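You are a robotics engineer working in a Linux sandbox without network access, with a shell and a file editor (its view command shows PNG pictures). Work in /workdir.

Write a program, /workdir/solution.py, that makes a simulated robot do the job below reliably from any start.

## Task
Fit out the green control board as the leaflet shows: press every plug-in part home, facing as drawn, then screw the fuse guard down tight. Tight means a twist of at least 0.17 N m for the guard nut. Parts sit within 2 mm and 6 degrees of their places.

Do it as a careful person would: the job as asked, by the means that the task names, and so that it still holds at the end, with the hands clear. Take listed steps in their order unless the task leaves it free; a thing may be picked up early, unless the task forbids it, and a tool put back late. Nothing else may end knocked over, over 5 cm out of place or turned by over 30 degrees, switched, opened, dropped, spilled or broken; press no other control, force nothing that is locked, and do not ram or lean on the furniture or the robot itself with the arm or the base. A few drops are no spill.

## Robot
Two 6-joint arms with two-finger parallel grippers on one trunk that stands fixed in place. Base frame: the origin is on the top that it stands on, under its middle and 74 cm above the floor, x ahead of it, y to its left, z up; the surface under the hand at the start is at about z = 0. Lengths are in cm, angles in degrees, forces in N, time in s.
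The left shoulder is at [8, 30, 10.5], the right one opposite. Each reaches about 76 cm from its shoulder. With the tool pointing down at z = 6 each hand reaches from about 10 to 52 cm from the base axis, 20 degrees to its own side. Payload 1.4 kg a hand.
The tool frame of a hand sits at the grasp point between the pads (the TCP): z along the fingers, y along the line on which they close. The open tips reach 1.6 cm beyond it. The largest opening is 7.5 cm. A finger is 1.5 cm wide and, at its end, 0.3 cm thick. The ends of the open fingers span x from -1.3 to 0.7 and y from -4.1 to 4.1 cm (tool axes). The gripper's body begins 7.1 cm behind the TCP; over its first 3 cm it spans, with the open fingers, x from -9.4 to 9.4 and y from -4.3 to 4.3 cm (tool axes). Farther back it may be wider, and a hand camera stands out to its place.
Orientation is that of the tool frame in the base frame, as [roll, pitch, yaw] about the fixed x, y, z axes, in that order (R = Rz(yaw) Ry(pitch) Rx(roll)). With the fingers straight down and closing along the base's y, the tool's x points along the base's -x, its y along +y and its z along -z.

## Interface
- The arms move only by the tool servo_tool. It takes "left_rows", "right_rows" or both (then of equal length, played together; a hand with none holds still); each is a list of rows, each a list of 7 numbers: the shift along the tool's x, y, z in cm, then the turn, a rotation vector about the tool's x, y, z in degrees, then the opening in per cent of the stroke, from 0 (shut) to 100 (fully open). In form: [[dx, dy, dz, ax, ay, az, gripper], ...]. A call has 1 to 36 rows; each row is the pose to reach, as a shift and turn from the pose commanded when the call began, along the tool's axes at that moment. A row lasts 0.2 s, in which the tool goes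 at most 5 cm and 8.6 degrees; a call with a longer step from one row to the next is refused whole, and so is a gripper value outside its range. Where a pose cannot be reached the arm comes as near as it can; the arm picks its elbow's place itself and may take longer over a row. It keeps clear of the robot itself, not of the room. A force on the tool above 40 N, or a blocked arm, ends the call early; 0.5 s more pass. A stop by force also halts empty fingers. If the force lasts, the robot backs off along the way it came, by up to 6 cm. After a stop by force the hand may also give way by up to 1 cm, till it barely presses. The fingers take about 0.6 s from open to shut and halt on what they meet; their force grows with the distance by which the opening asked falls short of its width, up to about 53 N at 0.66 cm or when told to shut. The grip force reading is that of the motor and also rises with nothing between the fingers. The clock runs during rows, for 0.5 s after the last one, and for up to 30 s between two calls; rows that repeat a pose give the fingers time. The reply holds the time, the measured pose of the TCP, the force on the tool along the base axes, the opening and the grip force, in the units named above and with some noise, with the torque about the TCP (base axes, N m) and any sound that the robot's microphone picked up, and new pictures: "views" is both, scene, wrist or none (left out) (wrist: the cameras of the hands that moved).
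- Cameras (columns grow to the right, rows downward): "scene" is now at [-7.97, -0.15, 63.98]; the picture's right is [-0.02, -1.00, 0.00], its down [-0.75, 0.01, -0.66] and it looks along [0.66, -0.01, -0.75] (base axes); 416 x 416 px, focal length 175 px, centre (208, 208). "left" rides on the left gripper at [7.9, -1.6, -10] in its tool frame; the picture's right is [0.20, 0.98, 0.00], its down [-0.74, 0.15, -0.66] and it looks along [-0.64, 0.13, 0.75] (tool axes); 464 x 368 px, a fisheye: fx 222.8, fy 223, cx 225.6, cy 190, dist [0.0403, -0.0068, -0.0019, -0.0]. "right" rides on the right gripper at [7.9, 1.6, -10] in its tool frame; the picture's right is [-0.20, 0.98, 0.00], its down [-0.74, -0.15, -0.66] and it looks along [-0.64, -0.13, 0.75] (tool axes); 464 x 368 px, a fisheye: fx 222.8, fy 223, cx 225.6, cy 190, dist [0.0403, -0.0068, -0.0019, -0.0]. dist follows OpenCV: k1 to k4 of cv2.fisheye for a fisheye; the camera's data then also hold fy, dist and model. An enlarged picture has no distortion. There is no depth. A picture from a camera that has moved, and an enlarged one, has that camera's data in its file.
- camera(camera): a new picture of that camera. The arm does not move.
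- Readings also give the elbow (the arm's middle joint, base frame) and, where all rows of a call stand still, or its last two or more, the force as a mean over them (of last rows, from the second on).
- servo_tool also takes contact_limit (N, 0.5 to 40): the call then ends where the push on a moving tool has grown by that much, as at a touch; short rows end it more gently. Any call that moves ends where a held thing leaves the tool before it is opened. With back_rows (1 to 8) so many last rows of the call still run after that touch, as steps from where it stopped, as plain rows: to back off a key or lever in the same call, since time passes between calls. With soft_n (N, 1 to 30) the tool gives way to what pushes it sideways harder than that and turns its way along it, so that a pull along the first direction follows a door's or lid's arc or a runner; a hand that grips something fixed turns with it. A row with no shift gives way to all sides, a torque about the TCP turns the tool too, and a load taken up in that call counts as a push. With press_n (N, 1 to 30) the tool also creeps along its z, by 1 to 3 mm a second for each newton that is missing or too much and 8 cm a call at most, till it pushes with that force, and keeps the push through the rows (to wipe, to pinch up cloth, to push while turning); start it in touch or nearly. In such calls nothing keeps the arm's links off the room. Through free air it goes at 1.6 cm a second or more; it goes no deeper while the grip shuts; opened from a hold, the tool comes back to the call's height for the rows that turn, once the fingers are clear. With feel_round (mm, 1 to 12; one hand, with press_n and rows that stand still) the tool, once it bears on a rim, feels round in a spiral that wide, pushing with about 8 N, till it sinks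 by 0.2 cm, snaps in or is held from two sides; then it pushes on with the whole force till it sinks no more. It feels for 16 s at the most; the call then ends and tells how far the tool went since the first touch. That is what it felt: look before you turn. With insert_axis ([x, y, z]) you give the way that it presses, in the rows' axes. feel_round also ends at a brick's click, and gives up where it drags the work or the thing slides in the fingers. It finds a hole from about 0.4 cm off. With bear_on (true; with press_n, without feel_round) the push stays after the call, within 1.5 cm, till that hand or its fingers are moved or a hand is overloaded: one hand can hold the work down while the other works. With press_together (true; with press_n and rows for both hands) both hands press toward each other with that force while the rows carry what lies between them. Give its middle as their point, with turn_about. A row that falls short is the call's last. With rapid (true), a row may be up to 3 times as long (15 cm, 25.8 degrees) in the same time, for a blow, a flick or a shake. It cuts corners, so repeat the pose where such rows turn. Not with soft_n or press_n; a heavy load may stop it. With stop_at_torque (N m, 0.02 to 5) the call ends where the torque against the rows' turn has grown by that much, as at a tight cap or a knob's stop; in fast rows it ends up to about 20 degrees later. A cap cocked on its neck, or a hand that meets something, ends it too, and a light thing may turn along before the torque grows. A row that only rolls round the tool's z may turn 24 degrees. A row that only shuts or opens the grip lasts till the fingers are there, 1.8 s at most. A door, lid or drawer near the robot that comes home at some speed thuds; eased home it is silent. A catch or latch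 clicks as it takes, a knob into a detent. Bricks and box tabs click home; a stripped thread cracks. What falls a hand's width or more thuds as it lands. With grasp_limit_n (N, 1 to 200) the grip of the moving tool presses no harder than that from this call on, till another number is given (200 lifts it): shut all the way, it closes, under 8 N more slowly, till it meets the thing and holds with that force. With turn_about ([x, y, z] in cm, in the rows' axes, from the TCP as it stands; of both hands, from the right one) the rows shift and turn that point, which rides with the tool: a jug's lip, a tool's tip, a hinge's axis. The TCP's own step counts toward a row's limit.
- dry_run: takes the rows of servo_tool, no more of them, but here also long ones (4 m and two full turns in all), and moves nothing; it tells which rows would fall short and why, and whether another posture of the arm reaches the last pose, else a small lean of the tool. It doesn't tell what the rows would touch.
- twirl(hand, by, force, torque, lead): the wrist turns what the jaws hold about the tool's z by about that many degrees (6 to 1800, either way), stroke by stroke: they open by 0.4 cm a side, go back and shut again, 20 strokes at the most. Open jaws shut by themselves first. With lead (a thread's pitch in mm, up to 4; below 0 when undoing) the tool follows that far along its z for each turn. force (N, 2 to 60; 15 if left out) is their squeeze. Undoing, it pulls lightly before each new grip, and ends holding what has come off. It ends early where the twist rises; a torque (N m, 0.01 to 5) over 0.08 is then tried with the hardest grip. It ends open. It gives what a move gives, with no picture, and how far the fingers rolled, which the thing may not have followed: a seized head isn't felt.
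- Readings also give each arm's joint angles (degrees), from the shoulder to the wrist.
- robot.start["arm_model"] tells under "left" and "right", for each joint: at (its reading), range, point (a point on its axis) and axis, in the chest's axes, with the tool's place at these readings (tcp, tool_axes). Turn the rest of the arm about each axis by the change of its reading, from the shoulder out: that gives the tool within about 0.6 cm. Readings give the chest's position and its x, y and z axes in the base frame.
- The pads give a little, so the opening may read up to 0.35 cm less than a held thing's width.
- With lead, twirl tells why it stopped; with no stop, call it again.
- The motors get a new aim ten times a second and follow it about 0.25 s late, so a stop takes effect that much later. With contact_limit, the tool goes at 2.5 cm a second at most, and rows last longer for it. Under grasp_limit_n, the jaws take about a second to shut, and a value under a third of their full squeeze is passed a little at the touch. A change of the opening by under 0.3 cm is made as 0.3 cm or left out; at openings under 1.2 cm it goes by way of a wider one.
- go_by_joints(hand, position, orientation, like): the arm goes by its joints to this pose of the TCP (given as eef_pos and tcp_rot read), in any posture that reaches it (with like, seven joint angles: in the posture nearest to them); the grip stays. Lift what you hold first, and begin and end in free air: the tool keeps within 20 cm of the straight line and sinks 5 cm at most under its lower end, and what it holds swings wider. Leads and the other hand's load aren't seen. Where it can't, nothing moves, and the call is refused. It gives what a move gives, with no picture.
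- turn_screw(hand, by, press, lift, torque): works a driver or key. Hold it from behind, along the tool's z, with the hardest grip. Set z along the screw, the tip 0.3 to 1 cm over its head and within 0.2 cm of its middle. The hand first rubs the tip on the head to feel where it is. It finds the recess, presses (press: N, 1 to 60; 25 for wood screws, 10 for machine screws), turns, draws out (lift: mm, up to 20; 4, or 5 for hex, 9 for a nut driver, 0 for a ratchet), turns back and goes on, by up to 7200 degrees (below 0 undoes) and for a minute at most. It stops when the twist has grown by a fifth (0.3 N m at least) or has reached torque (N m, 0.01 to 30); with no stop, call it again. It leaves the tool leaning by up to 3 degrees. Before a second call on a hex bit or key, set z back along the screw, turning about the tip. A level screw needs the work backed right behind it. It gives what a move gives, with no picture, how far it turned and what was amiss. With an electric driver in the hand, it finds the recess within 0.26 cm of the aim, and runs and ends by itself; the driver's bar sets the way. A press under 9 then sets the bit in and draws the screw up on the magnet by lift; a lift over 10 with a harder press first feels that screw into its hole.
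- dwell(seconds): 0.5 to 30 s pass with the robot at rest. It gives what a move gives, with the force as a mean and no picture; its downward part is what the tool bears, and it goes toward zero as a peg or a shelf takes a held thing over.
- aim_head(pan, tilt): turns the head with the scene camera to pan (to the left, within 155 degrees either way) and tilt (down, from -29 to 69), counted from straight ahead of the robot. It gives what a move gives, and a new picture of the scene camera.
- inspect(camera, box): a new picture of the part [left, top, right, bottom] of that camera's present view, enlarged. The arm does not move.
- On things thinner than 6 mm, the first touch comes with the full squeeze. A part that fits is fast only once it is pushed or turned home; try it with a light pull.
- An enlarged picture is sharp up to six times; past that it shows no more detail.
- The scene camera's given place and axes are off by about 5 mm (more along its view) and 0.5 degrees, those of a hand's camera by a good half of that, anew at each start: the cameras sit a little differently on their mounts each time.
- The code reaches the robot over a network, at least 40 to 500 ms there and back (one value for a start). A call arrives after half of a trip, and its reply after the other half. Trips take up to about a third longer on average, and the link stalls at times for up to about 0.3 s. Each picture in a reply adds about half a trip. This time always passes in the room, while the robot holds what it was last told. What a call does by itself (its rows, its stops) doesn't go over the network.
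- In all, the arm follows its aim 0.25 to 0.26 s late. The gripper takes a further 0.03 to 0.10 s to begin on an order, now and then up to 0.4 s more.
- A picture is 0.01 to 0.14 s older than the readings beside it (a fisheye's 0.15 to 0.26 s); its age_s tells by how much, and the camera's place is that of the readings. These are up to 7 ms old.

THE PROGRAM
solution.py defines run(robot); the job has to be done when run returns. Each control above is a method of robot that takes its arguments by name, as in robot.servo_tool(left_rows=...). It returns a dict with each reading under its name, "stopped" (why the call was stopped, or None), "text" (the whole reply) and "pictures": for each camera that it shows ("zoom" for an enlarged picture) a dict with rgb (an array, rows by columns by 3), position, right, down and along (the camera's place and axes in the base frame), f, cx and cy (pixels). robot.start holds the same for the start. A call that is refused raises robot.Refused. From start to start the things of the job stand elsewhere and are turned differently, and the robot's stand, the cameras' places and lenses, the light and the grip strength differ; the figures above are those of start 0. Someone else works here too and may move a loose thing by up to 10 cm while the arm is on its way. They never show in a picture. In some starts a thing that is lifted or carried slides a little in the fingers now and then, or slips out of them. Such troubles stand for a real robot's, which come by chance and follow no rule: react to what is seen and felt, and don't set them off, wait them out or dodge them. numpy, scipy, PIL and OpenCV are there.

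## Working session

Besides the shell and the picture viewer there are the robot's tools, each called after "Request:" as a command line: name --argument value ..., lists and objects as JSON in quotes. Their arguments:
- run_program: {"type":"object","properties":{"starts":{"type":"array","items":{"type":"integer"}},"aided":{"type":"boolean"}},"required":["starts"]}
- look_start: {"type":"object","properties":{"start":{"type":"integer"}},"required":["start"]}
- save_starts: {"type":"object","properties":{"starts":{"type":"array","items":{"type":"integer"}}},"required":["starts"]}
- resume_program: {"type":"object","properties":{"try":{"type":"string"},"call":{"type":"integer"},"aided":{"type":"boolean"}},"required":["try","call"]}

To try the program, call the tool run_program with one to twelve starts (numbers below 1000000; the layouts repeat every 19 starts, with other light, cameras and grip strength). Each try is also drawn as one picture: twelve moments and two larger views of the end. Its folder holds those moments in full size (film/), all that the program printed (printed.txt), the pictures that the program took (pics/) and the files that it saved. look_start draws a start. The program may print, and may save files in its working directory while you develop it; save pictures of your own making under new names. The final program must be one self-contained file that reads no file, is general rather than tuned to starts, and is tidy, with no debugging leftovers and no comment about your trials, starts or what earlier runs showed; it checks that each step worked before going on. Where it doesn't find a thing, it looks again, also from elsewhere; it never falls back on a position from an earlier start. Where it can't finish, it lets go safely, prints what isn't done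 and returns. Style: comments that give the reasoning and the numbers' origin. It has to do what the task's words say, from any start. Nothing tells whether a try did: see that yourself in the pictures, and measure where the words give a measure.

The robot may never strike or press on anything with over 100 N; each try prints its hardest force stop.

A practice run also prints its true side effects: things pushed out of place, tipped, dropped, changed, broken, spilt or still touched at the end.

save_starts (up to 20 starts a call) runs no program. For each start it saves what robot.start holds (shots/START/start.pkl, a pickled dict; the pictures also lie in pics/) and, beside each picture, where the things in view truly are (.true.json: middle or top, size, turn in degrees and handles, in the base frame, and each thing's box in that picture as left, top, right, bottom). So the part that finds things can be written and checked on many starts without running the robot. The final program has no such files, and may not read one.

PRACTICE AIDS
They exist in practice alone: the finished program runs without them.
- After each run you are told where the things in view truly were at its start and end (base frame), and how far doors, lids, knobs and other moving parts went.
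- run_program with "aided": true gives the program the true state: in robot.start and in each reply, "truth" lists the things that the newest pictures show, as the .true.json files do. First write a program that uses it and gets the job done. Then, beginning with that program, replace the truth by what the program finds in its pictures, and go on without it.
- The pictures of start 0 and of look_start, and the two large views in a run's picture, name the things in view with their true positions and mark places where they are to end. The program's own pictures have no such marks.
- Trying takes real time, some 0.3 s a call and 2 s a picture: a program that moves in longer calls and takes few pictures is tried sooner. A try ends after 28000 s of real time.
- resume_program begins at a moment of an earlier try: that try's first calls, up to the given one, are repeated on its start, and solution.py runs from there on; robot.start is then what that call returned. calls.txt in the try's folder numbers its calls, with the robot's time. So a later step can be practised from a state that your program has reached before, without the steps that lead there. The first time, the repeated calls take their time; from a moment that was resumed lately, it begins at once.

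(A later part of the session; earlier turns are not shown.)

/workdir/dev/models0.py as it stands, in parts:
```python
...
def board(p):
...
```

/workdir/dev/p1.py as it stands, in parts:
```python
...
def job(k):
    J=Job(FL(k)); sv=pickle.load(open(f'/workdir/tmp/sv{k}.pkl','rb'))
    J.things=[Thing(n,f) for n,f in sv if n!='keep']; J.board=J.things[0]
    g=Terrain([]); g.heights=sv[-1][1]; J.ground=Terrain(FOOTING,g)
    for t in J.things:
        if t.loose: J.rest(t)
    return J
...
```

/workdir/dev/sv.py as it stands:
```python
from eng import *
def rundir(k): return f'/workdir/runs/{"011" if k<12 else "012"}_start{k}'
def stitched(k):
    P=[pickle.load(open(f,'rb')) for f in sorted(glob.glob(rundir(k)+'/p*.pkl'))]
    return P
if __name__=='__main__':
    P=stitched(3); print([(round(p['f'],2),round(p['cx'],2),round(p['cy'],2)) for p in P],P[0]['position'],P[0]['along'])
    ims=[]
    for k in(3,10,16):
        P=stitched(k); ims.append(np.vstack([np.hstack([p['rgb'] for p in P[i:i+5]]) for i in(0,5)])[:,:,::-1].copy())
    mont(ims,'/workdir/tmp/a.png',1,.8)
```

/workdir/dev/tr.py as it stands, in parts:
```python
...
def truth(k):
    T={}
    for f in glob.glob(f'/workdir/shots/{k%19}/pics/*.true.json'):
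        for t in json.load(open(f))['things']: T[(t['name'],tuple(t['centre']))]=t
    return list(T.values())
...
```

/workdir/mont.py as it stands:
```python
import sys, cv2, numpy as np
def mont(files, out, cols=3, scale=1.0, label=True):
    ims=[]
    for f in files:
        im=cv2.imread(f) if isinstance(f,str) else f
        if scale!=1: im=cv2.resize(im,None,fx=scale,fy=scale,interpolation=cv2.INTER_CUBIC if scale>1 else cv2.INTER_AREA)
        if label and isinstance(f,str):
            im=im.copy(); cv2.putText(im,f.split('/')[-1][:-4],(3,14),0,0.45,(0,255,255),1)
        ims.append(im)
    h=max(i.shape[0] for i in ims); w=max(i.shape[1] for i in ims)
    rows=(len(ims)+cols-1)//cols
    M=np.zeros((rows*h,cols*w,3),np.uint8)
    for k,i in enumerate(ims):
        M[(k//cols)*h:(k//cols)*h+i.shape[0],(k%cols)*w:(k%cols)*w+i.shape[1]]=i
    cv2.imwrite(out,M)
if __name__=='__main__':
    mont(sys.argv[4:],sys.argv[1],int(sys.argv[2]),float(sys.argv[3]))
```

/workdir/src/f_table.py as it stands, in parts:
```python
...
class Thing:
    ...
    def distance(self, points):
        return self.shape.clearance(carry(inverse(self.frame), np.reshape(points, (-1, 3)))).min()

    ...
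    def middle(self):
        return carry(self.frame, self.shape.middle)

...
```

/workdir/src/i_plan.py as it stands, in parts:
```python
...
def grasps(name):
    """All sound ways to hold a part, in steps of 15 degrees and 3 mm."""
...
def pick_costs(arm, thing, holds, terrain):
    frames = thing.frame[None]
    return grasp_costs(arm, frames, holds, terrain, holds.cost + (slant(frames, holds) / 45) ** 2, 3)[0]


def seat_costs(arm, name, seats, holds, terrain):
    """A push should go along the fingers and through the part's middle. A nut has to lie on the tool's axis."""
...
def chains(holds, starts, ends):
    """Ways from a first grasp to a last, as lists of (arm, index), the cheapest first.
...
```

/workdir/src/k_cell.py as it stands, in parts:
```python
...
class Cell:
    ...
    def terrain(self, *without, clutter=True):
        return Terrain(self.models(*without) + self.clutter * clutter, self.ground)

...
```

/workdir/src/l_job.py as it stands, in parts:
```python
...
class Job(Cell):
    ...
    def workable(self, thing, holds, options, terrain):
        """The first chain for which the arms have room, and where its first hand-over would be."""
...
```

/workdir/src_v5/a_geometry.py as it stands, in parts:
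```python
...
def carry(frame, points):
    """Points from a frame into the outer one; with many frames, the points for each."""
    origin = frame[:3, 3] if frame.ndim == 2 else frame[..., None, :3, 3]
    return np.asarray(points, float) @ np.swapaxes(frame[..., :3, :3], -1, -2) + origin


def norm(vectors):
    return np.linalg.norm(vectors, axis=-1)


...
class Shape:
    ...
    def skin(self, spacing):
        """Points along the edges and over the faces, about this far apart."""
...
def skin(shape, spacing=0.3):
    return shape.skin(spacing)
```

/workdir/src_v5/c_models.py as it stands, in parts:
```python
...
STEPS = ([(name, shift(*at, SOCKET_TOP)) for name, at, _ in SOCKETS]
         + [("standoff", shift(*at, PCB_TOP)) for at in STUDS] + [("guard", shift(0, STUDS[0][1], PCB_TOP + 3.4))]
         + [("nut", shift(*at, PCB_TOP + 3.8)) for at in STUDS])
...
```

```bash
cd /workdir
cat dev/p1.py; cat tmp/p1.txt | grep -E 'NO|^[0-9]+ *$|layout' | head -60; cat dev/tr.py; cat src/e_arms.py
```

```text
# offline planner check on surveyed layouts
from eng import *
class FL:
    def __init__(s,k): s.reply=pickle.load(open(f'/workdir/shots/{k}/start.pkl','rb')); s.start=s.reply
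def job(k):
    J=Job(FL(k)); sv=pickle.load(open(f'/workdir/tmp/sv{k}.pkl','rb'))
    J.things=[Thing(n,f) for n,f in sv if n!='keep']; J.board=J.things[0]
    g=Terrain([]); g.heights=sv[-1][1]; J.ground=Terrain(FOOTING,g)
    for t in J.things:
        if t.loose: J.rest(t)
    return J
def check(k):
    J=job(k); out=[]
    for name,seat in STEPS:
        L=[t for t in J.things if t.name==name and t.loose]
        if not L: out.append(name[:4]+':none'); continue
        thing=sorted(L,key=lambda t:J.board.distance(t.middle))[0]
        seats=seat@thing.shape.alike; seats=seats[::2] if len(seats)>2 else seats
        holds=grasps(name); terrain=J.terrain(thing)
        starts={a:pick_costs(a,thing,holds,terrain) for a in J.arms}
        ends={a:seat_costs(a,name,J.board.frame@seats,holds,terrain)[0] for a in J.arms}
        chain,_=J.workable(thing,holds,chains(holds,starts,ends),terrain)
        s=min(v.min() for v in starts.values()); e=min(v.min() for v in ends.values())
        pts=carry(J.board.frame@seat,skin(thing.shape)); blk=min([(t.distance(pts),t.name) for t in J.things if t.loose and t is not thing]+[(9,'')])
        out.append('%s:%s%s%s%s'%(name[:4],len(chain) if chain else 'NO','' if s<3 else '(p%.0f)'%s,'' if e<3 else '(s%.0f)'%e,'' if blk[0]>1 else '[%s %.1f]'%(blk[1][:6],blk[0])))
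        thing.frame,thing.loose=J.board.frame@seat,False
    print(k,*out,flush=True)
if __name__=='__main__':
    for k in map(int,sys.argv[1:]): check(k)
1 yell:2 gree:2 oran:none blue:2 driv:2 driv:2 driv:2 rela:2 rela:2 armi:2 radi:2 proc:3(p3) stan:NO stan:1 guar:1 nut:3 nut:NO
2 yell:2[blue f 0.1] gree:2(p3) oran:1 blue:2[nut 0.8] driv:2 driv:2 driv:2 rela:1 rela:1 armi:NO(p4) radi:2 proc:1 stan:1 stan:1 guar:1 nut:3 nut:3
3 yell:2 gree:2 oran:1 blue:1 driv:2 driv:NO(pinf) driv:2 rela:1 rela:2 armi:2 radi:2 proc:1 stan:1 stan:1 guar:1 nut:NO nut:2
5 yell:NO gree:1 oran:2[driver 0.3] blue:2[driver 0.7] driv:2 driv:2 driv:2 rela:1 rela:1 armi:2 radi:2[proces 0.7] proc:1 stan:1 stan:1 guar:1 nut:2 nut:1
6 yell:1 gree:2 oran:2 blue:2 driv:2 driv:2 driv:2 rela:1 rela:NO armi:1 radi:2 proc:1 stan:1 stan:1 guar:1 nut:1 nut:none
7 yell:1 gree:2 oran:2 blue:2 driv:NO(pinf) driv:2 driv:NO rela:1 rela:1 armi:2 radi:2 proc:1 stan:1 stan:1 guar:1 nut:1 nut:3
9 yell:2 gree:2(p4) oran:2 blue:2 driv:2 driv:2 driv:2 rela:2 rela:1 armi:1 radi:2 proc:3 stan:1 stan:1 guar:1 nut:NO nut:NO(p6)
10 yell:NO(pinf) gree:3 oran:2(p4) blue:none driv:2 driv:3 driv:2 rela:1 rela:2 armi:2 radi:2 proc:NO stan:1 stan:1 guar:NO nut:2 nut:NO
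12 yell:2 gree:NO oran:NO(pinf) blue:2 driv:2 driv:1 driv:2 rela:1 rela:1 armi:2(p4) radi:2 proc:2 stan:1 stan:1 guar:1 nut:1 nut:none
13 yell:3 gree:2 oran:2 blue:2(p4) driv:NO(pinf) driv:2 driv:2 rela:2 rela:1 armi:2 radi:2 proc:1 stan:1 stan:1 guar:1 nut:NO nut:3
15 yell:2(p6) gree:2 oran:2 blue:1[arming 0.2] driv:2 driv:2 driv:2 rela:1 rela:NO[arming 0.3] armi:NO(pinf) radi:1 proc:1 stan:1 stan:1 guar:1 nut:3 nut:1
17 yell:2[blue f -0.3] gree:2[blue f 0.2] oran:2(p4) blue:NO(pinf) driv:2 driv:NO driv:2 rela:1 rela:2 armi:2 radi:2 proc:1 stan:1 stan:1 guar:1 nut:2 nut:1
18 yell:2 gree:2[blue f 0.8] oran:NO(pinf) blue:2(p3) driv:2 driv:2 driv:2 rela:1 rela:1 armi:2 radi:2 proc:1 stan:1 stan:1 guar:1 nut:2 nut:1
from eng import *
def truth(k):
    T={}
    for f in glob.glob(f'/workdir/shots/{k%19}/pics/*.true.json'):
        for t in json.load(open(f))['things']: T[(t['name'],tuple(t['centre']))]=t
    return list(T.values())
if __name__=='__main__':
    import collections
    print(collections.Counter(t['name'] for k in range(19) for t in truth(k)))
    for k in range(19):
        print(k,[(t['name'][:7],t['centre'],t['yaw'],t['tilt']) for t in truth(k) if 'board' in t['name'] or 'nut' in t['name'] or 'stand' in t['name']])


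# ----------------------------------------------------------------------------------------------
# The arms' geometry, from robot.start["arm_model"]. Joint angles here count from a straight arm
# that points up; the readings' third joint, which is fixed, is left out.
# ----------------------------------------------------------------------------------------------

BASES = {"left": shift(6, 30, 10.5), "right": shift(6, -30, 10.5)}
SHOULDER, UPPER_ARM, FOREARM, WRIST = 2.0, 26.4, 25.22, 7.43
TOOL = np.array([4.4, 0.0, 16.59])
# The elbow is kept bent by 14 degrees or more, as a straight arm can't be steered outward.
LIMITS = np.array([[-125, -88, 14, -74.3, -88, -118], [125, 118, 161.3, 101.7, 88, 118]])
AXES = [Z, Y, Y, Y, -X, Z]
LINKS = [(0, 0, 0), (SHOULDER, 0, 0), (0, 0, UPPER_ARM), (0, 0, FOREARM), (0, 0, WRIST), (0, 0, 0)]


def links(base, joints):
    """The poses of the six links and of the tool, for one set of joint angles or many."""
    joints = np.radians(joints)
    frame, frames = base, []
    for i, (axis, link) in enumerate(zip(AXES, LINKS)):
        across = np.cross(np.eye(3), axis)
        step = np.zeros(joints.shape[:-1] + (4, 4)) + pose(None, link)
        a = joints[..., i, None, None]
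        step[..., :3, :3] += np.sin(a) * across + (1 - np.cos(a)) * (across @ across)
        frame = frame @ step
        frames.append(frame)
    return frames + [frame @ pose(None, TOOL)]


def tool_at(base, joints):
    return links(base, joints)[-1]


def joints_for(base, tool):
    """The joint angles for one pose of the tool or many, with the elbow up; nan beyond reach."""
    tool = inverse(base) @ tool
    x, z = tool[..., :3, 0], tool[..., :3, 2]
    wrist = tool[..., :3, 3] - tool[..., :3, :3] @ TOOL
    pan = np.arctan2(wrist[..., 1], wrist[..., 0])
    ahead = np.stack([np.cos(pan), np.sin(pan), 0 * pan], -1)
    side = np.cross(Z, ahead)
    swerve = (z * side).sum(-1)
    along = unit(z - swerve[..., None] * side)
    end = wrist - WRIST * along
    out, up = (end * ahead).sum(-1) - SHOULDER, end[..., 2]
    bend = (out ** 2 + up ** 2 - UPPER_ARM ** 2 - FOREARM ** 2) / (2 * UPPER_ARM * FOREARM)
    elbow = np.arccos(np.where(np.abs(bend) < 1, bend, np.nan))
    lift = np.arctan2(out, up) - np.arctan2(FOREARM * np.sin(elbow), UPPER_ARM + FOREARM * np.cos(elbow))
    nod = (np.arctan2((along * ahead).sum(-1), along[..., 2]) - lift - elbow + np.pi) % (2 * np.pi) - np.pi
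    level = np.cross(side, along)
    roll = np.arctan2((x * np.cross(z, level)).sum(-1), (x * level).sum(-1))
    return np.degrees(np.stack([pan, lift, elbow, nod, np.arcsin(np.clip(swerve, -1, 1)), roll], -1))


def levers(joints):
    """The lever, in m, with which the hand's weight pulls each joint forward."""
    frames = links(np.eye(4), joints)
    hand = (frames[5] + frames[6])[..., :3, 3] / 2
    return np.stack([(np.cross(Z, hand - frame[..., :3, 3]) * (frame[..., :3, :3] @ axis)).sum(-1)
                     for frame, axis in zip(frames, AXES)], -1) / 100


def leeway(joints):
    """How many degrees the joint that is nearest to a limit has left.

    With the wrist over the base, a pose no longer tells which way the arm faces; 5 cm from there counts as a limit.
    """
    out = SHOULDER + np.sin(np.radians(np.cumsum(joints[..., 1:4], -1))) @ [UPPER_ARM, FOREARM, WRIST]
    left = np.minimum(joints - LIMITS[0], LIMITS[1] - joints).min(-1)
    return np.nan_to_num(np.minimum(left, 3 * (out - 5)), nan=-99.0)


def camera_pose(picture):
    u, _, v = np.linalg.svd(np.array([picture["right"], picture["down"], picture["along"]], float).T)
    return pose(u @ v, picture["position"])


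def read_pose(reading, hand):
    rotation = Rotation.from_euler("xyz", reading[hand + "_tcp_rot"], degrees=True).as_matrix()
    return pose(rotation, reading[hand + "_eef_pos"])
```

```bash
cd /workdir; cat src/f_table.py; cat dev/plot.py | head -40; ls dev tmp | head -150 | tr '\n' ' '
```

```text
# ----------------------------------------------------------------------------------------------
# What is on the table
# ----------------------------------------------------------------------------------------------

class Thing:
    def __init__(self, name, frame):
        self.name, self.shape = name, {**PARTS, **FIXTURES}[name]
        self.sharp = False  # its pose is from close by, not from the head's far view
        self.loose = name in PARTS  # it is a part that isn't fitted yet
        self.place(frame)

    def place(self, frame):
        self.frame = frame
        # For a part that looks much the same when turned about its z: what speaks for each turn.
        self.facings = {a: 0.0 for a in FACINGS.get(self.name, [0])}

    def distance(self, points):
        return self.shape.clearance(carry(inverse(self.frame), np.reshape(points, (-1, 3)))).min()

    @property
    def middle(self):
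        return carry(self.frame, self.shape.middle)

    @property
    def model(self):
        return self.shape, self.frame


FACINGS = {"relay": [0, 90, 180, 270], "driver": [0, 180], "arming plug": [0, 180], "radio": [0, 180],
           "processor": [0, 180]}
# The robot's own footing: the head's pole, which leans back, and each arm's plate and column.
POLE = Solid([*rod("finger", 8, (0, 5)).corners, *rod("finger", 8, (45, 50), (-20, 0)).corners], "finger")
FOOTING = [(Shape([rod("steel", 12, (0, 2)), POLE]), shift(-0.5))] + [
    (Shape([box("finger", (7.4, 20.2), (0, 0.6)), rod("finger", 9, (0.6, 6)), rod("finger", 12, (6, 15))]),
     shift(*base[:2, 3])) for base in BASES.values()]


class Terrain:
    """The height of whatever is on the table, on a grid of millimetres."""

    CORNER, CELLS = np.array([-25.0, -95.0]), np.array([1100, 1900])

    def __init__(self, models, ground=None):
        self.heights = np.zeros(self.CELLS, np.int16) if ground is None else ground.heights.copy()
        self.widened = {}
        for shape, frame in models:
            for solid in shape.solids:
                self.add(solid, frame)

    def cells(self, points):
        return np.clip(((points[..., :2] - self.CORNER) * 10 + 0.5).astype(int), 0, self.CELLS - 1)

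    def add(self, solid, frame):
        corners = carry(frame, solid.corners)
        cells = self.cells(corners)
        low, high = cells.min(0), cells.max(0) + 1
        covered = np.zeros(high - low, np.uint8)
        cv2.fillConvexPoly(covered, cv2.convexHull(np.int32(cells - low)[:, ::-1]), 1)
        x, y = (np.arange(low[i], high[i]) / 10 + self.CORNER[i] for i in (0, 1))
        top = np.full(covered.shape, corners[:, 2].max())
        for a, b, c, d in solid.planes @ inverse(frame):
            if c > 0.2:
                top = np.minimum(top, -(a * x[:, None] + b * y + d) / c)
        patch = self.heights[low[0]:high[0], low[1]:high[1]]
        np.maximum(patch, np.int16(100 * top * covered), out=patch)

    def over(self, points, margin):
        """How high each point is over the highest thing within margin of it; below 0, over the lowest."""
        if margin not in self.widened:
            size = 2 * round(10 * abs(margin)) + 1
            kind = cv2.MORPH_ELLIPSE if margin < 0.6 else cv2.MORPH_RECT
            widen = cv2.dilate if margin > 0 else cv2.erode
            self.widened[margin] = widen(self.heights, cv2.getStructuringElement(kind, (size, size)))
        cells = self.cells(points)
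        return points[..., 2] - self.widened[margin][cells[..., 0], cells[..., 1]] / 100

    def room(self, points, margins, low=0.0):
        """How much room sets of points have, up to the widest margin. Below them, low cm count as more room."""
        return np.max([np.minimum(m, self.over(points, m).min(-1) + low) for m in margins], 0)


# ----------------------------------------------------------------------------------------------
# Finding things in a view of the table
# ----------------------------------------------------------------------------------------------

# The stuffs that give each flat thing away. The first of a group is its own; the others may cover it.
FLAT_SIGNS = {"board": [["pcb"], ["black"]], "rack": [["wood"], ["pink"]], "tray": [["wood", "amber"]],
              "guard": [["amber"]]}
# For a part: its telling stuff, and the least and most of it that may show in one patch, in square cm.
PART_SIGNS = {**{f"{colour} fuse": (colour, 0.4, 12) for colour in ("yellow", "green", "orange", "blue")},
              "driver": ("purple", 0.15, 20), "relay": ("black", 1.5, 45), "arming plug": ("red", 0.4, 14),
              "radio": ("white", 0.8, 30), "processor": ("blue", 0.2, 25), "standoff": ("white", 0.15, 30),
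              "nut": ("brass", 0.5, 16)}
SPHERE = unit(np.random.default_rng(0).normal(size=(200, 3)))


def disc(radius):
    size = 2 * int(radius) + 1
    return cv2.getStructuringElement(cv2.MORPH_ELLIPSE, (size, size))


def mat_colour(rgb):
    """The colour of the mat, in a picture where it is the commonest grey."""
    colours = rgb.reshape(-1, 3).astype(np.float32)
    greys = colours[np.ptp(colours, axis=1) < 0.3 * colours.max(1)]
    return np.median(greys if len(greys) else colours, 0) + 0.1


def panorama(tiles, columns, correction):
    """One view from enlarged pictures of equal size that adjoin, with the fall of the light taken out."""
    rgb = np.vstack([np.hstack([tile["rgb"] for tile in tiles[i:i + columns]]) for i in range(0, len(tiles), columns)])
    small = cv2.resize(rgb, None, fx=1 / 8, fy=1 / 8, interpolation=cv2.INTER_AREA).astype(np.float32)
    grey = mat_colour(small[len(small) // 3:, small.shape[1] // 4:-small.shape[1] // 4])
    level = np.ones(small.shape[:2], np.float32)
    for band in (0.3, 0.2, 0.15):
        _, saturation, brightness = tint(small / grey / level[..., None])
        bare = np.float32((saturation < 0.13) & (np.abs(np.log(brightness)) < band))
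        level = np.divide(*[cv2.GaussianBlur(a, (0, 0), 9) + 0.003 for a in (bare * (small / grey).mean(-1), bare)])
    light = grey * cv2.resize(level, rgb.shape[1::-1])[..., None]
    return View({**tiles[0], "rgb": rgb}, correction @ camera_pose(tiles[0]), light, "even mat")


def find_fixture(view, name, others, **where):
    """The fit of the board, the rack or the tray, which lie flat on the table."""
    shape = FIXTURES[name]
    flat = find_flat(view, shape, FLAT_SIGNS[name], others, **where)
    # The tray is nearly the same from both sides, so its rails have to tell.
    fits = [Fit([view], shape, flat @ turn(a * Z), others, 1.2, (1.5, 1.5, 1, 3, 3, 5))
            for a in ((0, 180) if name == "tray" else (0,))]
    first = max(fits, key=lambda fit: fit.count)
    again = Fit([view], shape, first.frame, others, 1.0, (1.5, 1.5, 1, 3, 3, 5))
    return max(first, again, key=lambda fit: fit.count)


def find_guard(view, known, terrain):
    """The fit of the guard, which lies flat on whatever is under it."""
    guess = find_flat(view, PARTS["guard"], FLAT_SIGNS["guard"], FOOTING)
    pixel, fits = view.project(carry(guess, 0.4 * Z)), []
    for height in np.arange(0, 5.1, 0.3):
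        frame = pose(guess[:3, :3], view.on_level(pixel, height + 0.4) - 0.4 * Z)
        if abs(terrain.over(carry(frame, skin(PARTS["guard"])), 0.1).min()) < 0.3:
            fits.append(Fit([view], PARTS["guard"], frame, known, 0.8, (1, 1, 0.2, 1, 1, 4)))
    return max(fits, key=lambda fit: fit.count, default=None)


class Strangeness:
    """What a view shows that is neither table nor robot (balls) nor a known thing, at half its size."""

    def __init__(self, view, known, balls=()):
        self.view, self.known = view, known
        self.pixels = np.stack(np.meshgrid(*[np.arange(0, n - 1, 2) + 0.5 for n in view.size]), -1)
        self.tints = tint(sample(view.rgb, self.pixels))
        self.ground = view.on_level(self.pixels, 1.0)
        self.scale = view.scale(self.ground[len(self.ground) // 2, self.ground.shape[1] // 2]) / 2
        stuff = view.cast(self.pixels.reshape(-1, 2), known)[3].reshape(self.pixels.shape[:2])
        expected = np.maximum(likeness(self.tints, view.mat), likeness(self.tints, STUFF_INDEX["bench"]))
        for kind in np.unique(stuff[stuff >= 0]):
            near = cv2.dilate(np.uint8(stuff == kind), disc(max(0.25 * self.scale, 1))) > 0
            expected = np.where(near, np.maximum(expected, likeness(self.tints, kind)), expected)
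        self.strange = np.ones(expected.shape, np.uint8)
        for middle, radius in balls:
            self.strike(middle + radius * SPHERE)
        for shape, frame in FOOTING:
            for solid in shape.solids:
                self.strike(carry(frame, solid.corners))
        self.by_robot = cv2.dilate(1 - self.strange, disc(2))
        self.strange *= expected < -1.5
        # No part is 6 cm across both ways. What is that big belongs to other work, and may be tall.
        closed = cv2.morphologyEx(self.strange, cv2.MORPH_CLOSE, disc(0.3 * self.scale))
        gaps = cv2.connectedComponents(1 - closed)[1]
        closed[(np.bincount(gaps.ravel()) < 100 * self.scale ** 2)[gaps]] = 1
        self.big = cv2.morphologyEx(closed, cv2.MORPH_OPEN, disc(3.0 * self.scale))
        for _ in range(3):  # give them back their corners
            self.big = closed * cv2.dilate(self.big, disc(0.45 * self.scale))
        self.keep_out = self.behind_big()
        self.terrain = Terrain(known, self.keep_out)

    def strike(self, points):
        """Take what lies within the outline of these points as explained."""
        if ((points - self.view.eye) @ self.view.camera[:3, 2] > 2).all():
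            cv2.fillConvexPoly(self.strange, cv2.convexHull(np.int32(self.view.project(points) / 2)), 0)

    def behind_big(self):
        """A terrain that rises steeply to 28 cm (a leaflet) from the foot of each big thing on, seen from the eye."""
        terrain, feet = Terrain([]), self.view.on_level(self.pixels[self.big > 0]) - self.view.eye
        nearest = np.full(720, 300.0)
        np.minimum.at(nearest, np.int32(np.degrees(np.arctan2(feet[:, 1], feet[:, 0])) * 2 + 360), norm(feet[:, :2]))
        x, y = (np.arange(Terrain.CELLS[i]) / 10 + Terrain.CORNER[i] - self.view.eye[i] for i in (0, 1))
        bearing = np.int32(np.degrees(np.arctan2(y, x[:, None])) * 2 + 360) % 720
        terrain.heights[:] = 100 * np.clip(3.5 * (np.hypot(y, x[:, None]) - nearest[bearing]), 0, 28)
        return terrain

    def spots(self, shown, least, most, count):
        """The places where a patch of these pixels shows that has the size of a part, in square cm."""
        shown = cv2.morphologyEx(np.float32(self.strange * shown), cv2.MORPH_OPEN, np.ones((2, 2), np.uint8))
        patches = cv2.connectedComponents(np.uint8(shown > 0.2))[1]
        size, in_big, by_robot = (np.bincount(patches.ravel(), w.ravel()) / self.scale ** 2
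                                  for w in (shown > 0.2, self.big, self.by_robot))
        # A patch at the robot's outline is most likely a bit of the robot, so it comes last.
        shown *= np.float32((size < most) * (in_big < 0.4 * size) * np.where(by_robot > 0, 0.25, 1))[patches]
        areas = 2 * np.pi * 0.9 ** 2 * cv2.GaussianBlur(shown, (0, 0), 0.9 * self.scale)
        # An arm can pick nothing up that lies over 62 cm from its base.
        reach = np.min([norm(self.ground - base[:3, 3]) for base in BASES.values()], 0)
        areas[(self.terrain.over(self.ground, 0.1) < -9) | (reach > 62)] = 0
        for _ in range(count):
            row, column = np.unravel_index(areas.argmax(), areas.shape)
            if areas[row, column] < least:
                return
            cv2.circle(areas, (int(column), int(row)), int(2.2 * self.scale), 0, -1)
            if patches[row, column]:
                areas[cv2.dilate(np.uint8(patches == patches[row, column]), disc(self.scale)) > 0] *= 0.5
            # The part rests on whatever its ray comes down on, with its middle about 1 cm higher.
            ray = np.array([self.view.on_level(self.pixels[row, column], z) for z in np.arange(4.5, 0.7, -0.2)])
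            yield ray[np.argmax(np.r_[self.terrain.over(ray[:-1], 0.1) < 1.0, True])]

    def parts(self, wanted, barred=()):
        """Those of the wanted parts (a list of names) that show. Barred: names and places that proved false."""
        guesses, found = [], []

        def consider(name, place):
            fit = recognise([self.view], PARTS[name], place, 1.2, self.known, count=6, depth=0.3, terrain=self.terrain)
            thing = Thing(name, fit.frame)
            trace("candidate", name, place, fit.support, fit.merit)
            if all(other != name or norm(thing.middle - at) > 2.5 for other, at in barred):
                # Any patch of the right colour has merit; only the part itself has the right outline.
                guesses.append((fit.merit * fit.support ** 3, thing))

        def lacking(name):
            return sum(thing.name == name for thing in found) < wanted.count(name)

        def choose(least):
            for worth, thing in sorted(guesses, key=lambda guess: -guess[0]):
                if worth > least and lacking(thing.name) and not any(self.overlap(thing, other) for other in found):
                    found.append(thing)
                    self.strike(carry(thing.frame, thing.shape.corners[:, None] + 0.4 * SPHERE[:30]).reshape(-1, 3))

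        for name in dict.fromkeys(wanted):
            stuff, *areas = PART_SIGNS[name]
            for place in self.spots(np.exp(likeness(self.tints, STUFF_INDEX[stuff])), *areas, 2 * wanted.count(name) + 5):
                consider(name, place)
        choose(0.9)
        # Glare or an odd pose may hide a part's colour, so try those that lack on all that is left.
        for place in self.spots(1, 0.8, 30, 8):
            for name in filter(lacking, dict.fromkeys(wanted)):
                consider(name, place)
        choose(0.12)
        return found

    def overlap(self, a, b):
        pixels = self.view.project(carry(a.frame, skin(a.shape)))
        return (self.view.cast(pixels, [b.model])[1] == 0).mean() > 0.4

    def clutter(self):
        """Where something lies that is still not explained."""
        left = cv2.morphologyEx(self.strange * (1 - self.big), cv2.MORPH_OPEN, disc(0.5 * self.scale))
        step = max(int(0.7 * self.scale), 1)
        return self.ground[::step, ::step][left[::step, ::step] > 0]
import cv2,numpy as np
COL=[(200,60,0),(0,130,255),(0,160,0),(0,0,220),(180,0,180),(120,120,0),(0,0,0),(130,130,130)]
def scatter(x,y,c=0,title='',lim=None,W=290,H=270):
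    x,y=np.asarray(x,float),np.asarray(y,float); im=np.full((H,W,3),255,np.uint8)
    x0,x1,y0,y1=lim or (x.min(),x.max(),y.min(),y.max()); x1+=1e-6; y1+=1e-6
    U=lambda a:int(30+(a-x0)/(x1-x0)*(W-40)); V=lambda b:int(H-22-(b-y0)/(y1-y0)*(H-42))
    def ticks(a,b):
        s=10**np.floor(np.log10((b-a)/2)); s*=1 if (b-a)/s<7 else 2 if (b-a)/s<14 else 5; return np.arange(np.ceil(a/s),b/s)*s
    for t in ticks(x0,x1): cv2.line(im,(U(t),18),(U(t),H-20),(225,)*3); cv2.putText(im,'%g'%round(t,4),(U(t)-10,H-6),0,.35,(0,0,0))
    for t in ticks(y0,y1): cv2.line(im,(28,V(t)),(W-8,V(t)),(225,)*3); cv2.putText(im,'%g'%round(t,4),(0,V(t)+4),0,.35,(0,0,0))
    for a,b,k in zip(x,y,np.broadcast_to(c,x.shape)): cv2.circle(im,(U(a),V(b)),2,COL[int(k)%8],-1)
    cv2.putText(im,title,(30,13),0,.45,(0,0,0)); return im
def save(rows): cv2.imwrite('/workdir/tmp/a.png',np.vstack([np.hstack(r) for r in rows]))
dev: __pycache__ adjust.py base.py build.py c1.py c2.py c3.py c4.py c5.py c6.py c7.py c8.py col.py ed.py eng.py f1.py f2.py f3.py f4.py f5.py f6.py f7.py f8.py g1.py h1.py hooks.py j1.py j2.py k1.py k2.py k3.py models0.py n1.py p1.py par.sh plot.py r1.py r2.py rig0.py s1.py s1b.py s2.py s3.py s4.py show.py showlog.py sv.py t1.py t10.py t2.py t3.py t4.py t5.py t6.py t7.py t8.py t9.py tr.py v1.py v2.py v3.py v4.py  tmp: CAL.pkl PF1.pkl PF2.pkl PP.pkl a.png b.png boardfit.pkl boardviews.pkl c0.png c4_0.pkl c4_0.png c4_12.png c4_2.png c4_5.pkl c4_5.png cal.pkl fing.pkl k1_015_start0.pkl k1_015_start12.pkl k1_015_start2.pkl k1_015_start8.pkl k1_016_start0.pkl k1_016_start12.pkl k1_016_start2.pkl k1_016_start8.pkl k1_018_start21.pkl k1_018_start22.pkl k1_018_start24.pkl k1_018_start27.pkl nut.pkl o1.txt o2.txt p1.txt partviews.pkl sv0.pkl sv0.png sv1.pkl sv1.png sv10.pkl sv10.png sv11.pkl sv11.png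 sv12.pkl sv12.png sv13.pkl sv13.png sv14.pkl sv14.png sv15.pkl sv15.png sv16.pkl sv16.png sv17.pkl sv17.png sv18.pkl sv18.png sv2.pkl sv2.png sv3.pkl sv3.png sv4.pkl sv4.png sv5.pkl sv5.png sv6.pkl sv6.png sv7.pkl sv7.png sv8.pkl sv8.png sv9.pkl sv9.png x1.py x2.py x3.py x4.py x5.py x6.py x7.py 
```

```bash
cd /workdir/dev; cat eng.py par.sh s1.py; time (python p1.py 0 2 4 6 8 10 12 14 16 18 > ../tmp/o1.txt 2>&1 & python p1.py 1 3 5 7 9 11 13 15 17 > ../tmp/o2.txt 2>&1; wait); cat ../tmp/o1.txt ../tmp/o2.txt | sort -n
```

```text
import glob,os,sys,pickle,json,time
os.environ['OMP_NUM_THREADS']='1'; os.environ['OPENBLAS_NUM_THREADS']='1'
TRACE=[None]
def trace(*a):
    if TRACE[0]: TRACE[0](' '.join(('%.2f'%x if isinstance(x,(float,np.floating)) else np.array2string(x,precision=2,suppress_small=True,max_line_width=200) if isinstance(x,np.ndarray) else str(x)) for x in a))
for _f in sorted(glob.glob('/workdir/src/*.py')): exec(compile(open(_f).read(),_f,'exec'),globals())
sys.path.insert(0,'/workdir')
from mont import mont
np.set_printoptions(precision=3,suppress=True,linewidth=170)
def campose(p):
    u,_,v=np.linalg.svd(np.array([p['right'],p['down'],p['along']],float).T); return pose(u@v,p['position'])
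def toolpose(r,h): return pose(Rotation.from_euler('xyz',r[h+'_tcp_rot'],degrees=True).as_matrix(),r[h+'_eef_pos'])
def draw(view,shape,frame,others=(),fit=None,s=1,gamma=0.75):
    im=np.clip(view.rgb*0.5,0,1)**gamma*255; im=cv2.resize(im[:,:,::-1].astype('uint8'),None,fx=s,fy=s,interpolation=cv2.INTER_CUBIC)
    if shape is None: return im
    o=Outline(view,shape,frame,others,5)
    if len(o.points):
        o.seek(frame,3); m=o.misses(frame)
        for u,t,e in zip(view.project(carry(frame,o.points)),o.trust,m):
            c=(0,255,0) if t>.3 and abs(e)<1.2 else (0,255,255) if t>.3 else (0,0,255)
            cv2.circle(im,tuple((((u+.5)*s-.5)*16).astype(int)),14,c,-1,cv2.LINE_AA,4)
    return im
def devgrey(rgb):
    a=rgb.reshape(-1,3).astype(float); v=a.mean(1); s=(a.max(1)-a.min(1))/(a.max(1)+1)
    m=(v>75)&(v<190)&(s<0.22)
    return np.median(a[m],0)
def watchdog(seconds):
    import threading,faulthandler
    def bite():
        time.sleep(seconds); faulthandler.dump_traceback(file=open('watchdog.txt','w')); os._exit(3)
    threading.Thread(target=bite,daemon=True).start()
def trace_fit(*a): pass
trace_view=trace_keep=trace_fit
trace_play=trace_run=trace_off=trace_fit
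#!/bin/bash
cd /workdir/dev; python $1 0 1 2 3 4 5 6 7 8 9 > ../tmp/o1.txt 2>&1 & python $1 10 11 12 13 14 15 16 17 18 > ../tmp/o2.txt 2>&1; wait; cat ../tmp/o1.txt ../tmp/o2.txt
from sv import *
import eng
from tr import truth
NM={'driver module':'driver','cube relay':'relay','processor module':'processor','radio module':'radio','guard nut':'nut','white standoff':'standoff','fuse guard':'guard'}
def survey(k):
    v=panorama(stitched(k),5,np.eye(4)); known=list(FOOTING); things=[]; t0=time.time(); out=[]
    for n in('board','rack','tray'):
        f=find_fixture(v,n,known); things.append(Thing(n,laid_flat(v,f.frame))); known.append(things[-1].model); out.append('%s %.2f'%(n,f.support))
    f=find_guard(v,known,Terrain(known)); things.append(Thing('guard',f.frame)); known.append(things[-1].model); out.append('guard %.2f'%f.support)
    balls=[]
    for h in BASES:
        L=links(BASES[h],np.array([0,-50,100,40,0,0.])); balls+=[(carry(L[1],[0,0,z]),4.2) for z in range(0,27,2)]+[(carry(L[2],[-3,0,z]),6) for z in range(0,27,4)]+[(carry(L[6],[-4,0,z]),6.5) for z in range(-24,0,4)]+[(carry(L[6],[x,0,-12]),1.5) for x in range(0,9,1)]+[(carry(L[6],[8.6,-1.7 if h=='left' else 1.7,-10.4]),2.8)]
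    t1=time.time(); S=Strangeness(v,known,balls); ko=S.keep_out; t2=time.time()
    parts=S.parts([n for n,_ in STEPS if n!='guard']); t3=time.time()
    tr=[(NM.get(t['name'],t['name']),np.array(t['centre'])) for t in truth(k)]
    err=[(n,min([norm(p.middle-c) for p in parts+things if p.name==n]+[99])) for n,c in tr if n in PARTS]
    print(k,*out,'n',len(parts),'maxerr %.1f %s'%max([(e,n) for n,e in err if e<3]),'BAD',[n for n,e in err if e>=3],'t %.0f %.0f %.0f'%(t1-t0,t2-t1,t3-t2),flush=True)
    cl=S.clutter()
    im=draw(v,None,None); m=cv2.resize(S.big,None,fx=2,fy=2)>0; im[m]=im[m]//2+np.uint8([100,0,0])
    for u in v.project(cl): cv2.circle(im,tuple(u.astype(int)),3,(255,0,255),-1)
    for p in parts+things:
        o=Outline(v,*p.model,(),3)
        for u in v.project(carry(p.frame,o.points)): cv2.circle(im,tuple(u.astype(int)),1,(0,255,0),-1)
        cv2.putText(im,p.name[:5],tuple((v.project(p.middle)+[20,-15]).astype(int)),0,.7,(0,0,255),2)
    cv2.imwrite(f'/workdir/tmp/sv{k}.png',im); pickle.dump([(p.name,p.frame) for p in things+parts]+[('keep',ko.heights)],open(f'/workdir/tmp/sv{k}.pkl','wb'))
if __name__=='__main__':
    if len(sys.argv)==2: TRACE[0]=print
    for k in map(int,sys.argv[1:]): survey(k)
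0 yell:2 gree:2 oran:1 blue:2 driv:2 driv:3 driv:2 rela:3 rela:1 armi:2(p4) radi:2 proc:1 stan:1 stan:2 guar:1 nut:2 nut:1
1 yell:2 gree:2 oran:none blue:2 driv:2 driv:2 driv:2 rela:2 rela:2 armi:2 radi:2 proc:3(p3) stan:1 stan:1 guar:1 nut:3 nut:NO
2 yell:2[blue f 0.1] gree:2(p3) oran:1 blue:2[nut 0.8] driv:2 driv:2 driv:2 rela:1 rela:1 armi:NO(p4) radi:2 proc:1 stan:1 stan:1 guar:1 nut:3 nut:3
3 yell:2 gree:2 oran:1 blue:1 driv:2 driv:NO(pinf) driv:2 rela:1 rela:2 armi:2 radi:2 proc:1 stan:1 stan:1 guar:1 nut:NO nut:2
4 yell:2 gree:2 oran:2 blue:2 driv:3(p5) driv:2 driv:2 rela:1[radio 0.1] rela:1 armi:2[radio 0.2] radi:1 proc:1 stan:1 stan:1 guar:1 nut:3 nut:3
5 yell:NO gree:1 oran:2[driver 0.3] blue:2[driver 0.7] driv:2 driv:2 driv:2 rela:1 rela:1 armi:2 radi:2[proces 0.7] proc:1 stan:1 stan:1 guar:1 nut:2 nut:1
6 yell:1 gree:2 oran:2 blue:2 driv:2 driv:2 driv:2 rela:1 rela:NO armi:1 radi:2 proc:1 stan:1 stan:1 guar:1 nut:1 nut:none
7 yell:1 gree:2 oran:2 blue:2 driv:NO(pinf) driv:2 driv:NO rela:1 rela:1 armi:2 radi:2 proc:1 stan:1 stan:1 guar:1 nut:1 nut:3
8 yell:2(p3) gree:2 oran:2 blue:2 driv:2 driv:2 driv:2 rela:1 rela:1 armi:2 radi:2 proc:1 stan:1 stan:1 guar:1 nut:1 nut:1
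9 yell:2 gree:2(p4) oran:2 blue:2 driv:2 driv:2 driv:2 rela:2 rela:1 armi:1 radi:2 proc:3 stan:1 stan:1 guar:1 nut:NO nut:NO(p6)
10 yell:NO(pinf) gree:3 oran:2(p4) blue:none driv:2 driv:3 driv:2 rela:1 rela:2 armi:2 radi:2 proc:NO stan:1 stan:1 guar:NO nut:2 nut:NO
11 yell:2(p4) gree:2 oran:1 blue:3 driv:2[relay 0.5] driv:2 driv:none rela:1 rela:2 armi:2 radi:2 proc:3 stan:1 stan:1 guar:1 nut:2 nut:2
12 yell:2 gree:NO oran:NO(pinf) blue:2 driv:2 driv:1 driv:2 rela:1 rela:1 armi:2(p4) radi:2 proc:2 stan:1 stan:1 guar:1 nut:1 nut:none
13 yell:3 gree:2 oran:2 blue:2(p4) driv:NO(pinf) driv:2 driv:2 rela:2 rela:1 armi:2 radi:2 proc:1 stan:1 stan:1 guar:1 nut:3 nut:3
14 yell:2 gree:2 oran:2 blue:2 driv:2 driv:2 driv:2 rela:1 rela:1 armi:2 radi:2 proc:2(p4) stan:1 stan:1 guar:1 nut:2 nut:1
15 yell:2(p6) gree:2 oran:2 blue:1[arming 0.2] driv:2 driv:2 driv:2 rela:1 rela:NO[arming 0.3] armi:NO(pinf) radi:1 proc:1 stan:1 stan:1 guar:1 nut:3 nut:1
16 yell:2 gree:2 oran:2 blue:2 driv:2 driv:2 driv:2 rela:1 rela:1 armi:2 radi:2 proc:3 stan:1 stan:1 guar:1 nut:1 nut:1
17 yell:2[blue f -0.3] gree:2[blue f 0.2] oran:2(p4) blue:NO(pinf) driv:2 driv:NO driv:2 rela:1 rela:2 armi:2 radi:2 proc:1 stan:1 stan:1 guar:1 nut:2 nut:1
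18 yell:2 gree:2[blue f 0.8] oran:NO(pinf) blue:2(p3) driv:2 driv:2 driv:2 rela:1 rela:1 armi:2 radi:2 proc:1 stan:1 stan:1 guar:1 nut:2 nut:1
real	1m13.087s
user	2m18.534s
sys	0m4.903s
```

View /workdir/tmp/sv17.png

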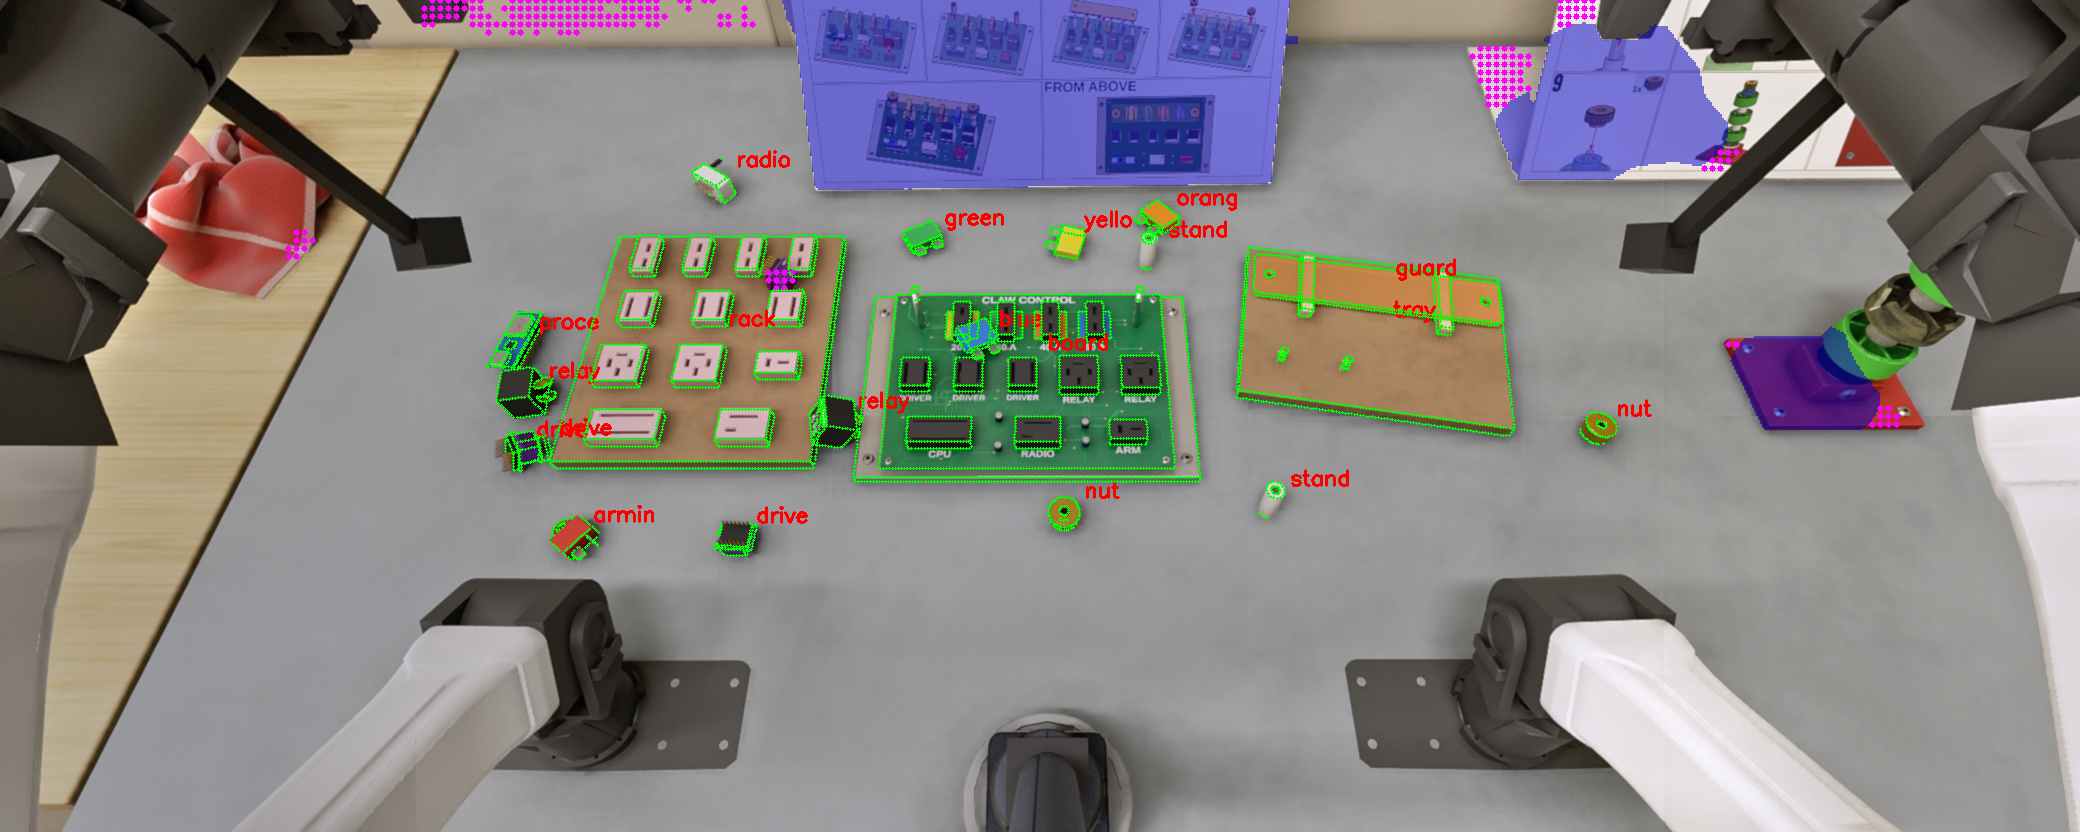

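```bash
cd /workdir/dev; cat > p2.py <<'EOF'
from p1 import *
from tr import truth
NM={'driver module':'driver','cube relay':'relay','processor module':'processor','radio module':'radio','guard nut':'nut','white standoff':'standoff','fuse guard':'guard'}
def check(k):
    J=job(k); T=[(NM.get(t['name'],t['name']),np.array(t['centre']),t) for t in truth(k)]
    for name,seat in STEPS:
        L=[t for t in J.things if t.name==name and t.loose]
        if not L: continue
        thing=sorted(L,key=lambda t:J.board.distance(t.middle))[0]
        seats=seat@thing.shape.alike; seats=seats[::2] if len(seats)>2 else seats
        holds=grasps(name); terrain=J.terrain(thing)
        starts={a:pick_costs(a,thing,holds,terrain) for a in J.arms}
        ends={a:seat_costs(a,name,J.board.frame@seats,holds,terrain)[0] for a in J.arms}
        C=chains(holds,starts,ends); chain,_=J.workable(thing,holds,C,terrain)
        if not chain:
            t=min([x for x in T if x[0]==name],key=lambda x:norm(x[1]-thing.middle))
            near=sorted([(round(o.distance(carry(thing.frame,skin(thing.shape))),1),o.name) for o in J.things if o is not thing])[:2]
            print(k,name,thing.middle.round(1),'true',t[1],'tilt',t[2]['tilt'],'up',thing.frame[2,:3].round(2),'picks',[int(np.isfinite(v).sum()) for v in starts.values()],'seats',[int(np.isfinite(v).sum()) for v in ends.values()],'chains',len(C),[len(c) for _,c in C[:40:8]],near,flush=True)
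        thing.frame,thing.loose=J.board.frame@seat,False
for k in map(int,sys.argv[1:]): check(k)
EOF
(python p2.py 2 6 10 12 18 > ../tmp/o1.txt 2>&1 & python p2.py 1 3 5 7 9 13 15 17 > ../tmp/o2.txt 2>&1; wait); cat ../tmp/o1.txt ../tmp/o2.txt | sort -n | sed 's/np.float64//g'
```

```text
                                    ~~~~~^^^
    for k in map(int,sys.argv[1:]): check(k)
    t=min([x for x in T if x[0]==name],key=lambda x:norm(x[1]-thing.middle))
  File "/workdir/dev/p2.py", line 16, in check
  File "/workdir/dev/p2.py", line 20, in <module>
Traceback (most recent call last):
ValueError: min() iterable argument is empty
1 nut [ 16.3 -21.    0.8] true [ 16.4 -21.2   0.8] tilt 0 up [ 0.08 -0.    1.  ] picks [86, 251] seats [0, 36] chains 12 [1, 1] [(np.float32(0.6), 'board'), (np.float32(3.3), 'arming plug')]
2 arming plug [ 15.4 -24.7   0.8] true [ 15.7 -24.9   0.7] tilt 90 up [0.04 1.   0.01] picks [0, 2] seats [19, 451] chains 19 [3, 3, 3] [(np.float32(0.5), 'board'), (np.float32(7.5), 'relay')]
3 driver [51.4 15.6  1.4] true [52.4 15.9  1.4] tilt 180 up [-0.06 -0.02 -1.  ] picks [0, 0] seats [174, 125] chains 0 [] [(np.float32(3.3), 'radio'), (np.float32(5.4), 'rack')]
3 nut [ 41.6 -24.8   0.8] true [ 42.7 -24.6   0.8] tilt 0 up [0.04 0.   1.  ] picks [0, 153] seats [36, 0] chains 0 [] [(np.float32(0.9), 'tray'), (np.float32(16.7), 'nut')]
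5 yellow fuse [ 47.4 -12.3   0.6] true [ 48.3 -12.3   0.5] tilt 90 up [ 1.   -0.05 -0.04] picks [0, 25] seats [390, 548] chains 25 [2, 2, 2, 2] [(np.float32(6.2), 'board'), (np.float32(6.2), 'relay')]
6 relay [41.8 20.8  1.7] true [41.9 20.5  1.7] tilt 0 up [0.03 0.01 1.  ] picks [981, 0] seats [0, 804] chains 0 [] [(np.float32(1.1), 'rack'), (np.float32(4.6), 'processor')]
7 driver [25.3 19.8  1.4] true [26.2 20.5  1.4] tilt 180 up [ 0.02  0.05 -1.  ] picks [0, 0] seats [200, 104] chains 0 [] [(np.float32(-1.2), 'relay'), (np.float32(-0.1), 'board')]
7 driver [44.5 21.4  1.4] true [45.8 22.1  1.4] tilt 180 up [-0.04 -0.06 -1.  ] picks [26, 0] seats [194, 188] chains 25 [2, 2, 2, 2] [(np.float32(1.1), 'rack'), (np.float32(8.7), 'board')]
9 nut [ 19.6 -31.3   1.3] true [ 40.8 -17.4   0.8] tilt 3 up [ 0.54  0.26 -0.8 ] picks [0, 4] seats [0, 36] chains 5 [3] [(np.float32(0.4), 'tray'), (np.float32(14.4), 'board')]
9 nut [ 41.3 -16.6   0.8] true [ 40.8 -17.4   0.8] tilt 3 up [-0.01 -0.05  1.  ] picks [0, 219] seats [36, 0] chains 0 [] [(np.float32(-0.0), 'board'), (np.float32(3.3), 'guard')]
13 driver [18.1 23.   1.6] true [17.9 23.7  1.4] tilt 180 up [ 0.01 -0.35 -0.93] picks [0, 0] seats [117, 113] chains 0 [] [(np.float32(0.1), 'driver'), (np.float32(3.7), 'arming plug')]
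15 arming plug [ 33.9 -20.9   2.5] true [ 34.9 -21.3   2.1] tilt 90 up [-0.2   0.98  0.03] picks [0, 0] seats [49, 496] chains 0 [] [(np.float32(0.0), 'board'), (np.float32(0.2), 'blue fuse')]
15 relay [15.8 27.9  1.7] true [16.3 27.4  1.7] tilt 0 up [ 0.01 -0.    1.  ] picks [68, 0] seats [10, 834] chains 25 [3, 3, 3, 3] [(np.float32(0.7), 'rack'), (np.float32(6.1), 'processor')]
17 blue fuse [34.7  5.1  2.5] true [34.4  5.3  2.5] tilt 75 up [-0.91  0.33  0.25] picks [0, 0] seats [388, 552] chains 0 [] [(np.float32(-0.2), 'yellow fuse'), (np.float32(-0.0), 'board')]
17 driver [24.9 37.4  2.5] true [25.1 40.2  1.2] tilt 118 up [-0.56  0.8   0.2 ] picks [262, 0] seats [116, 102] chains 25 [2, 2, 2, 2] [(np.float32(0.0), 'rack'), (np.float32(0.7), 'driver')]
```

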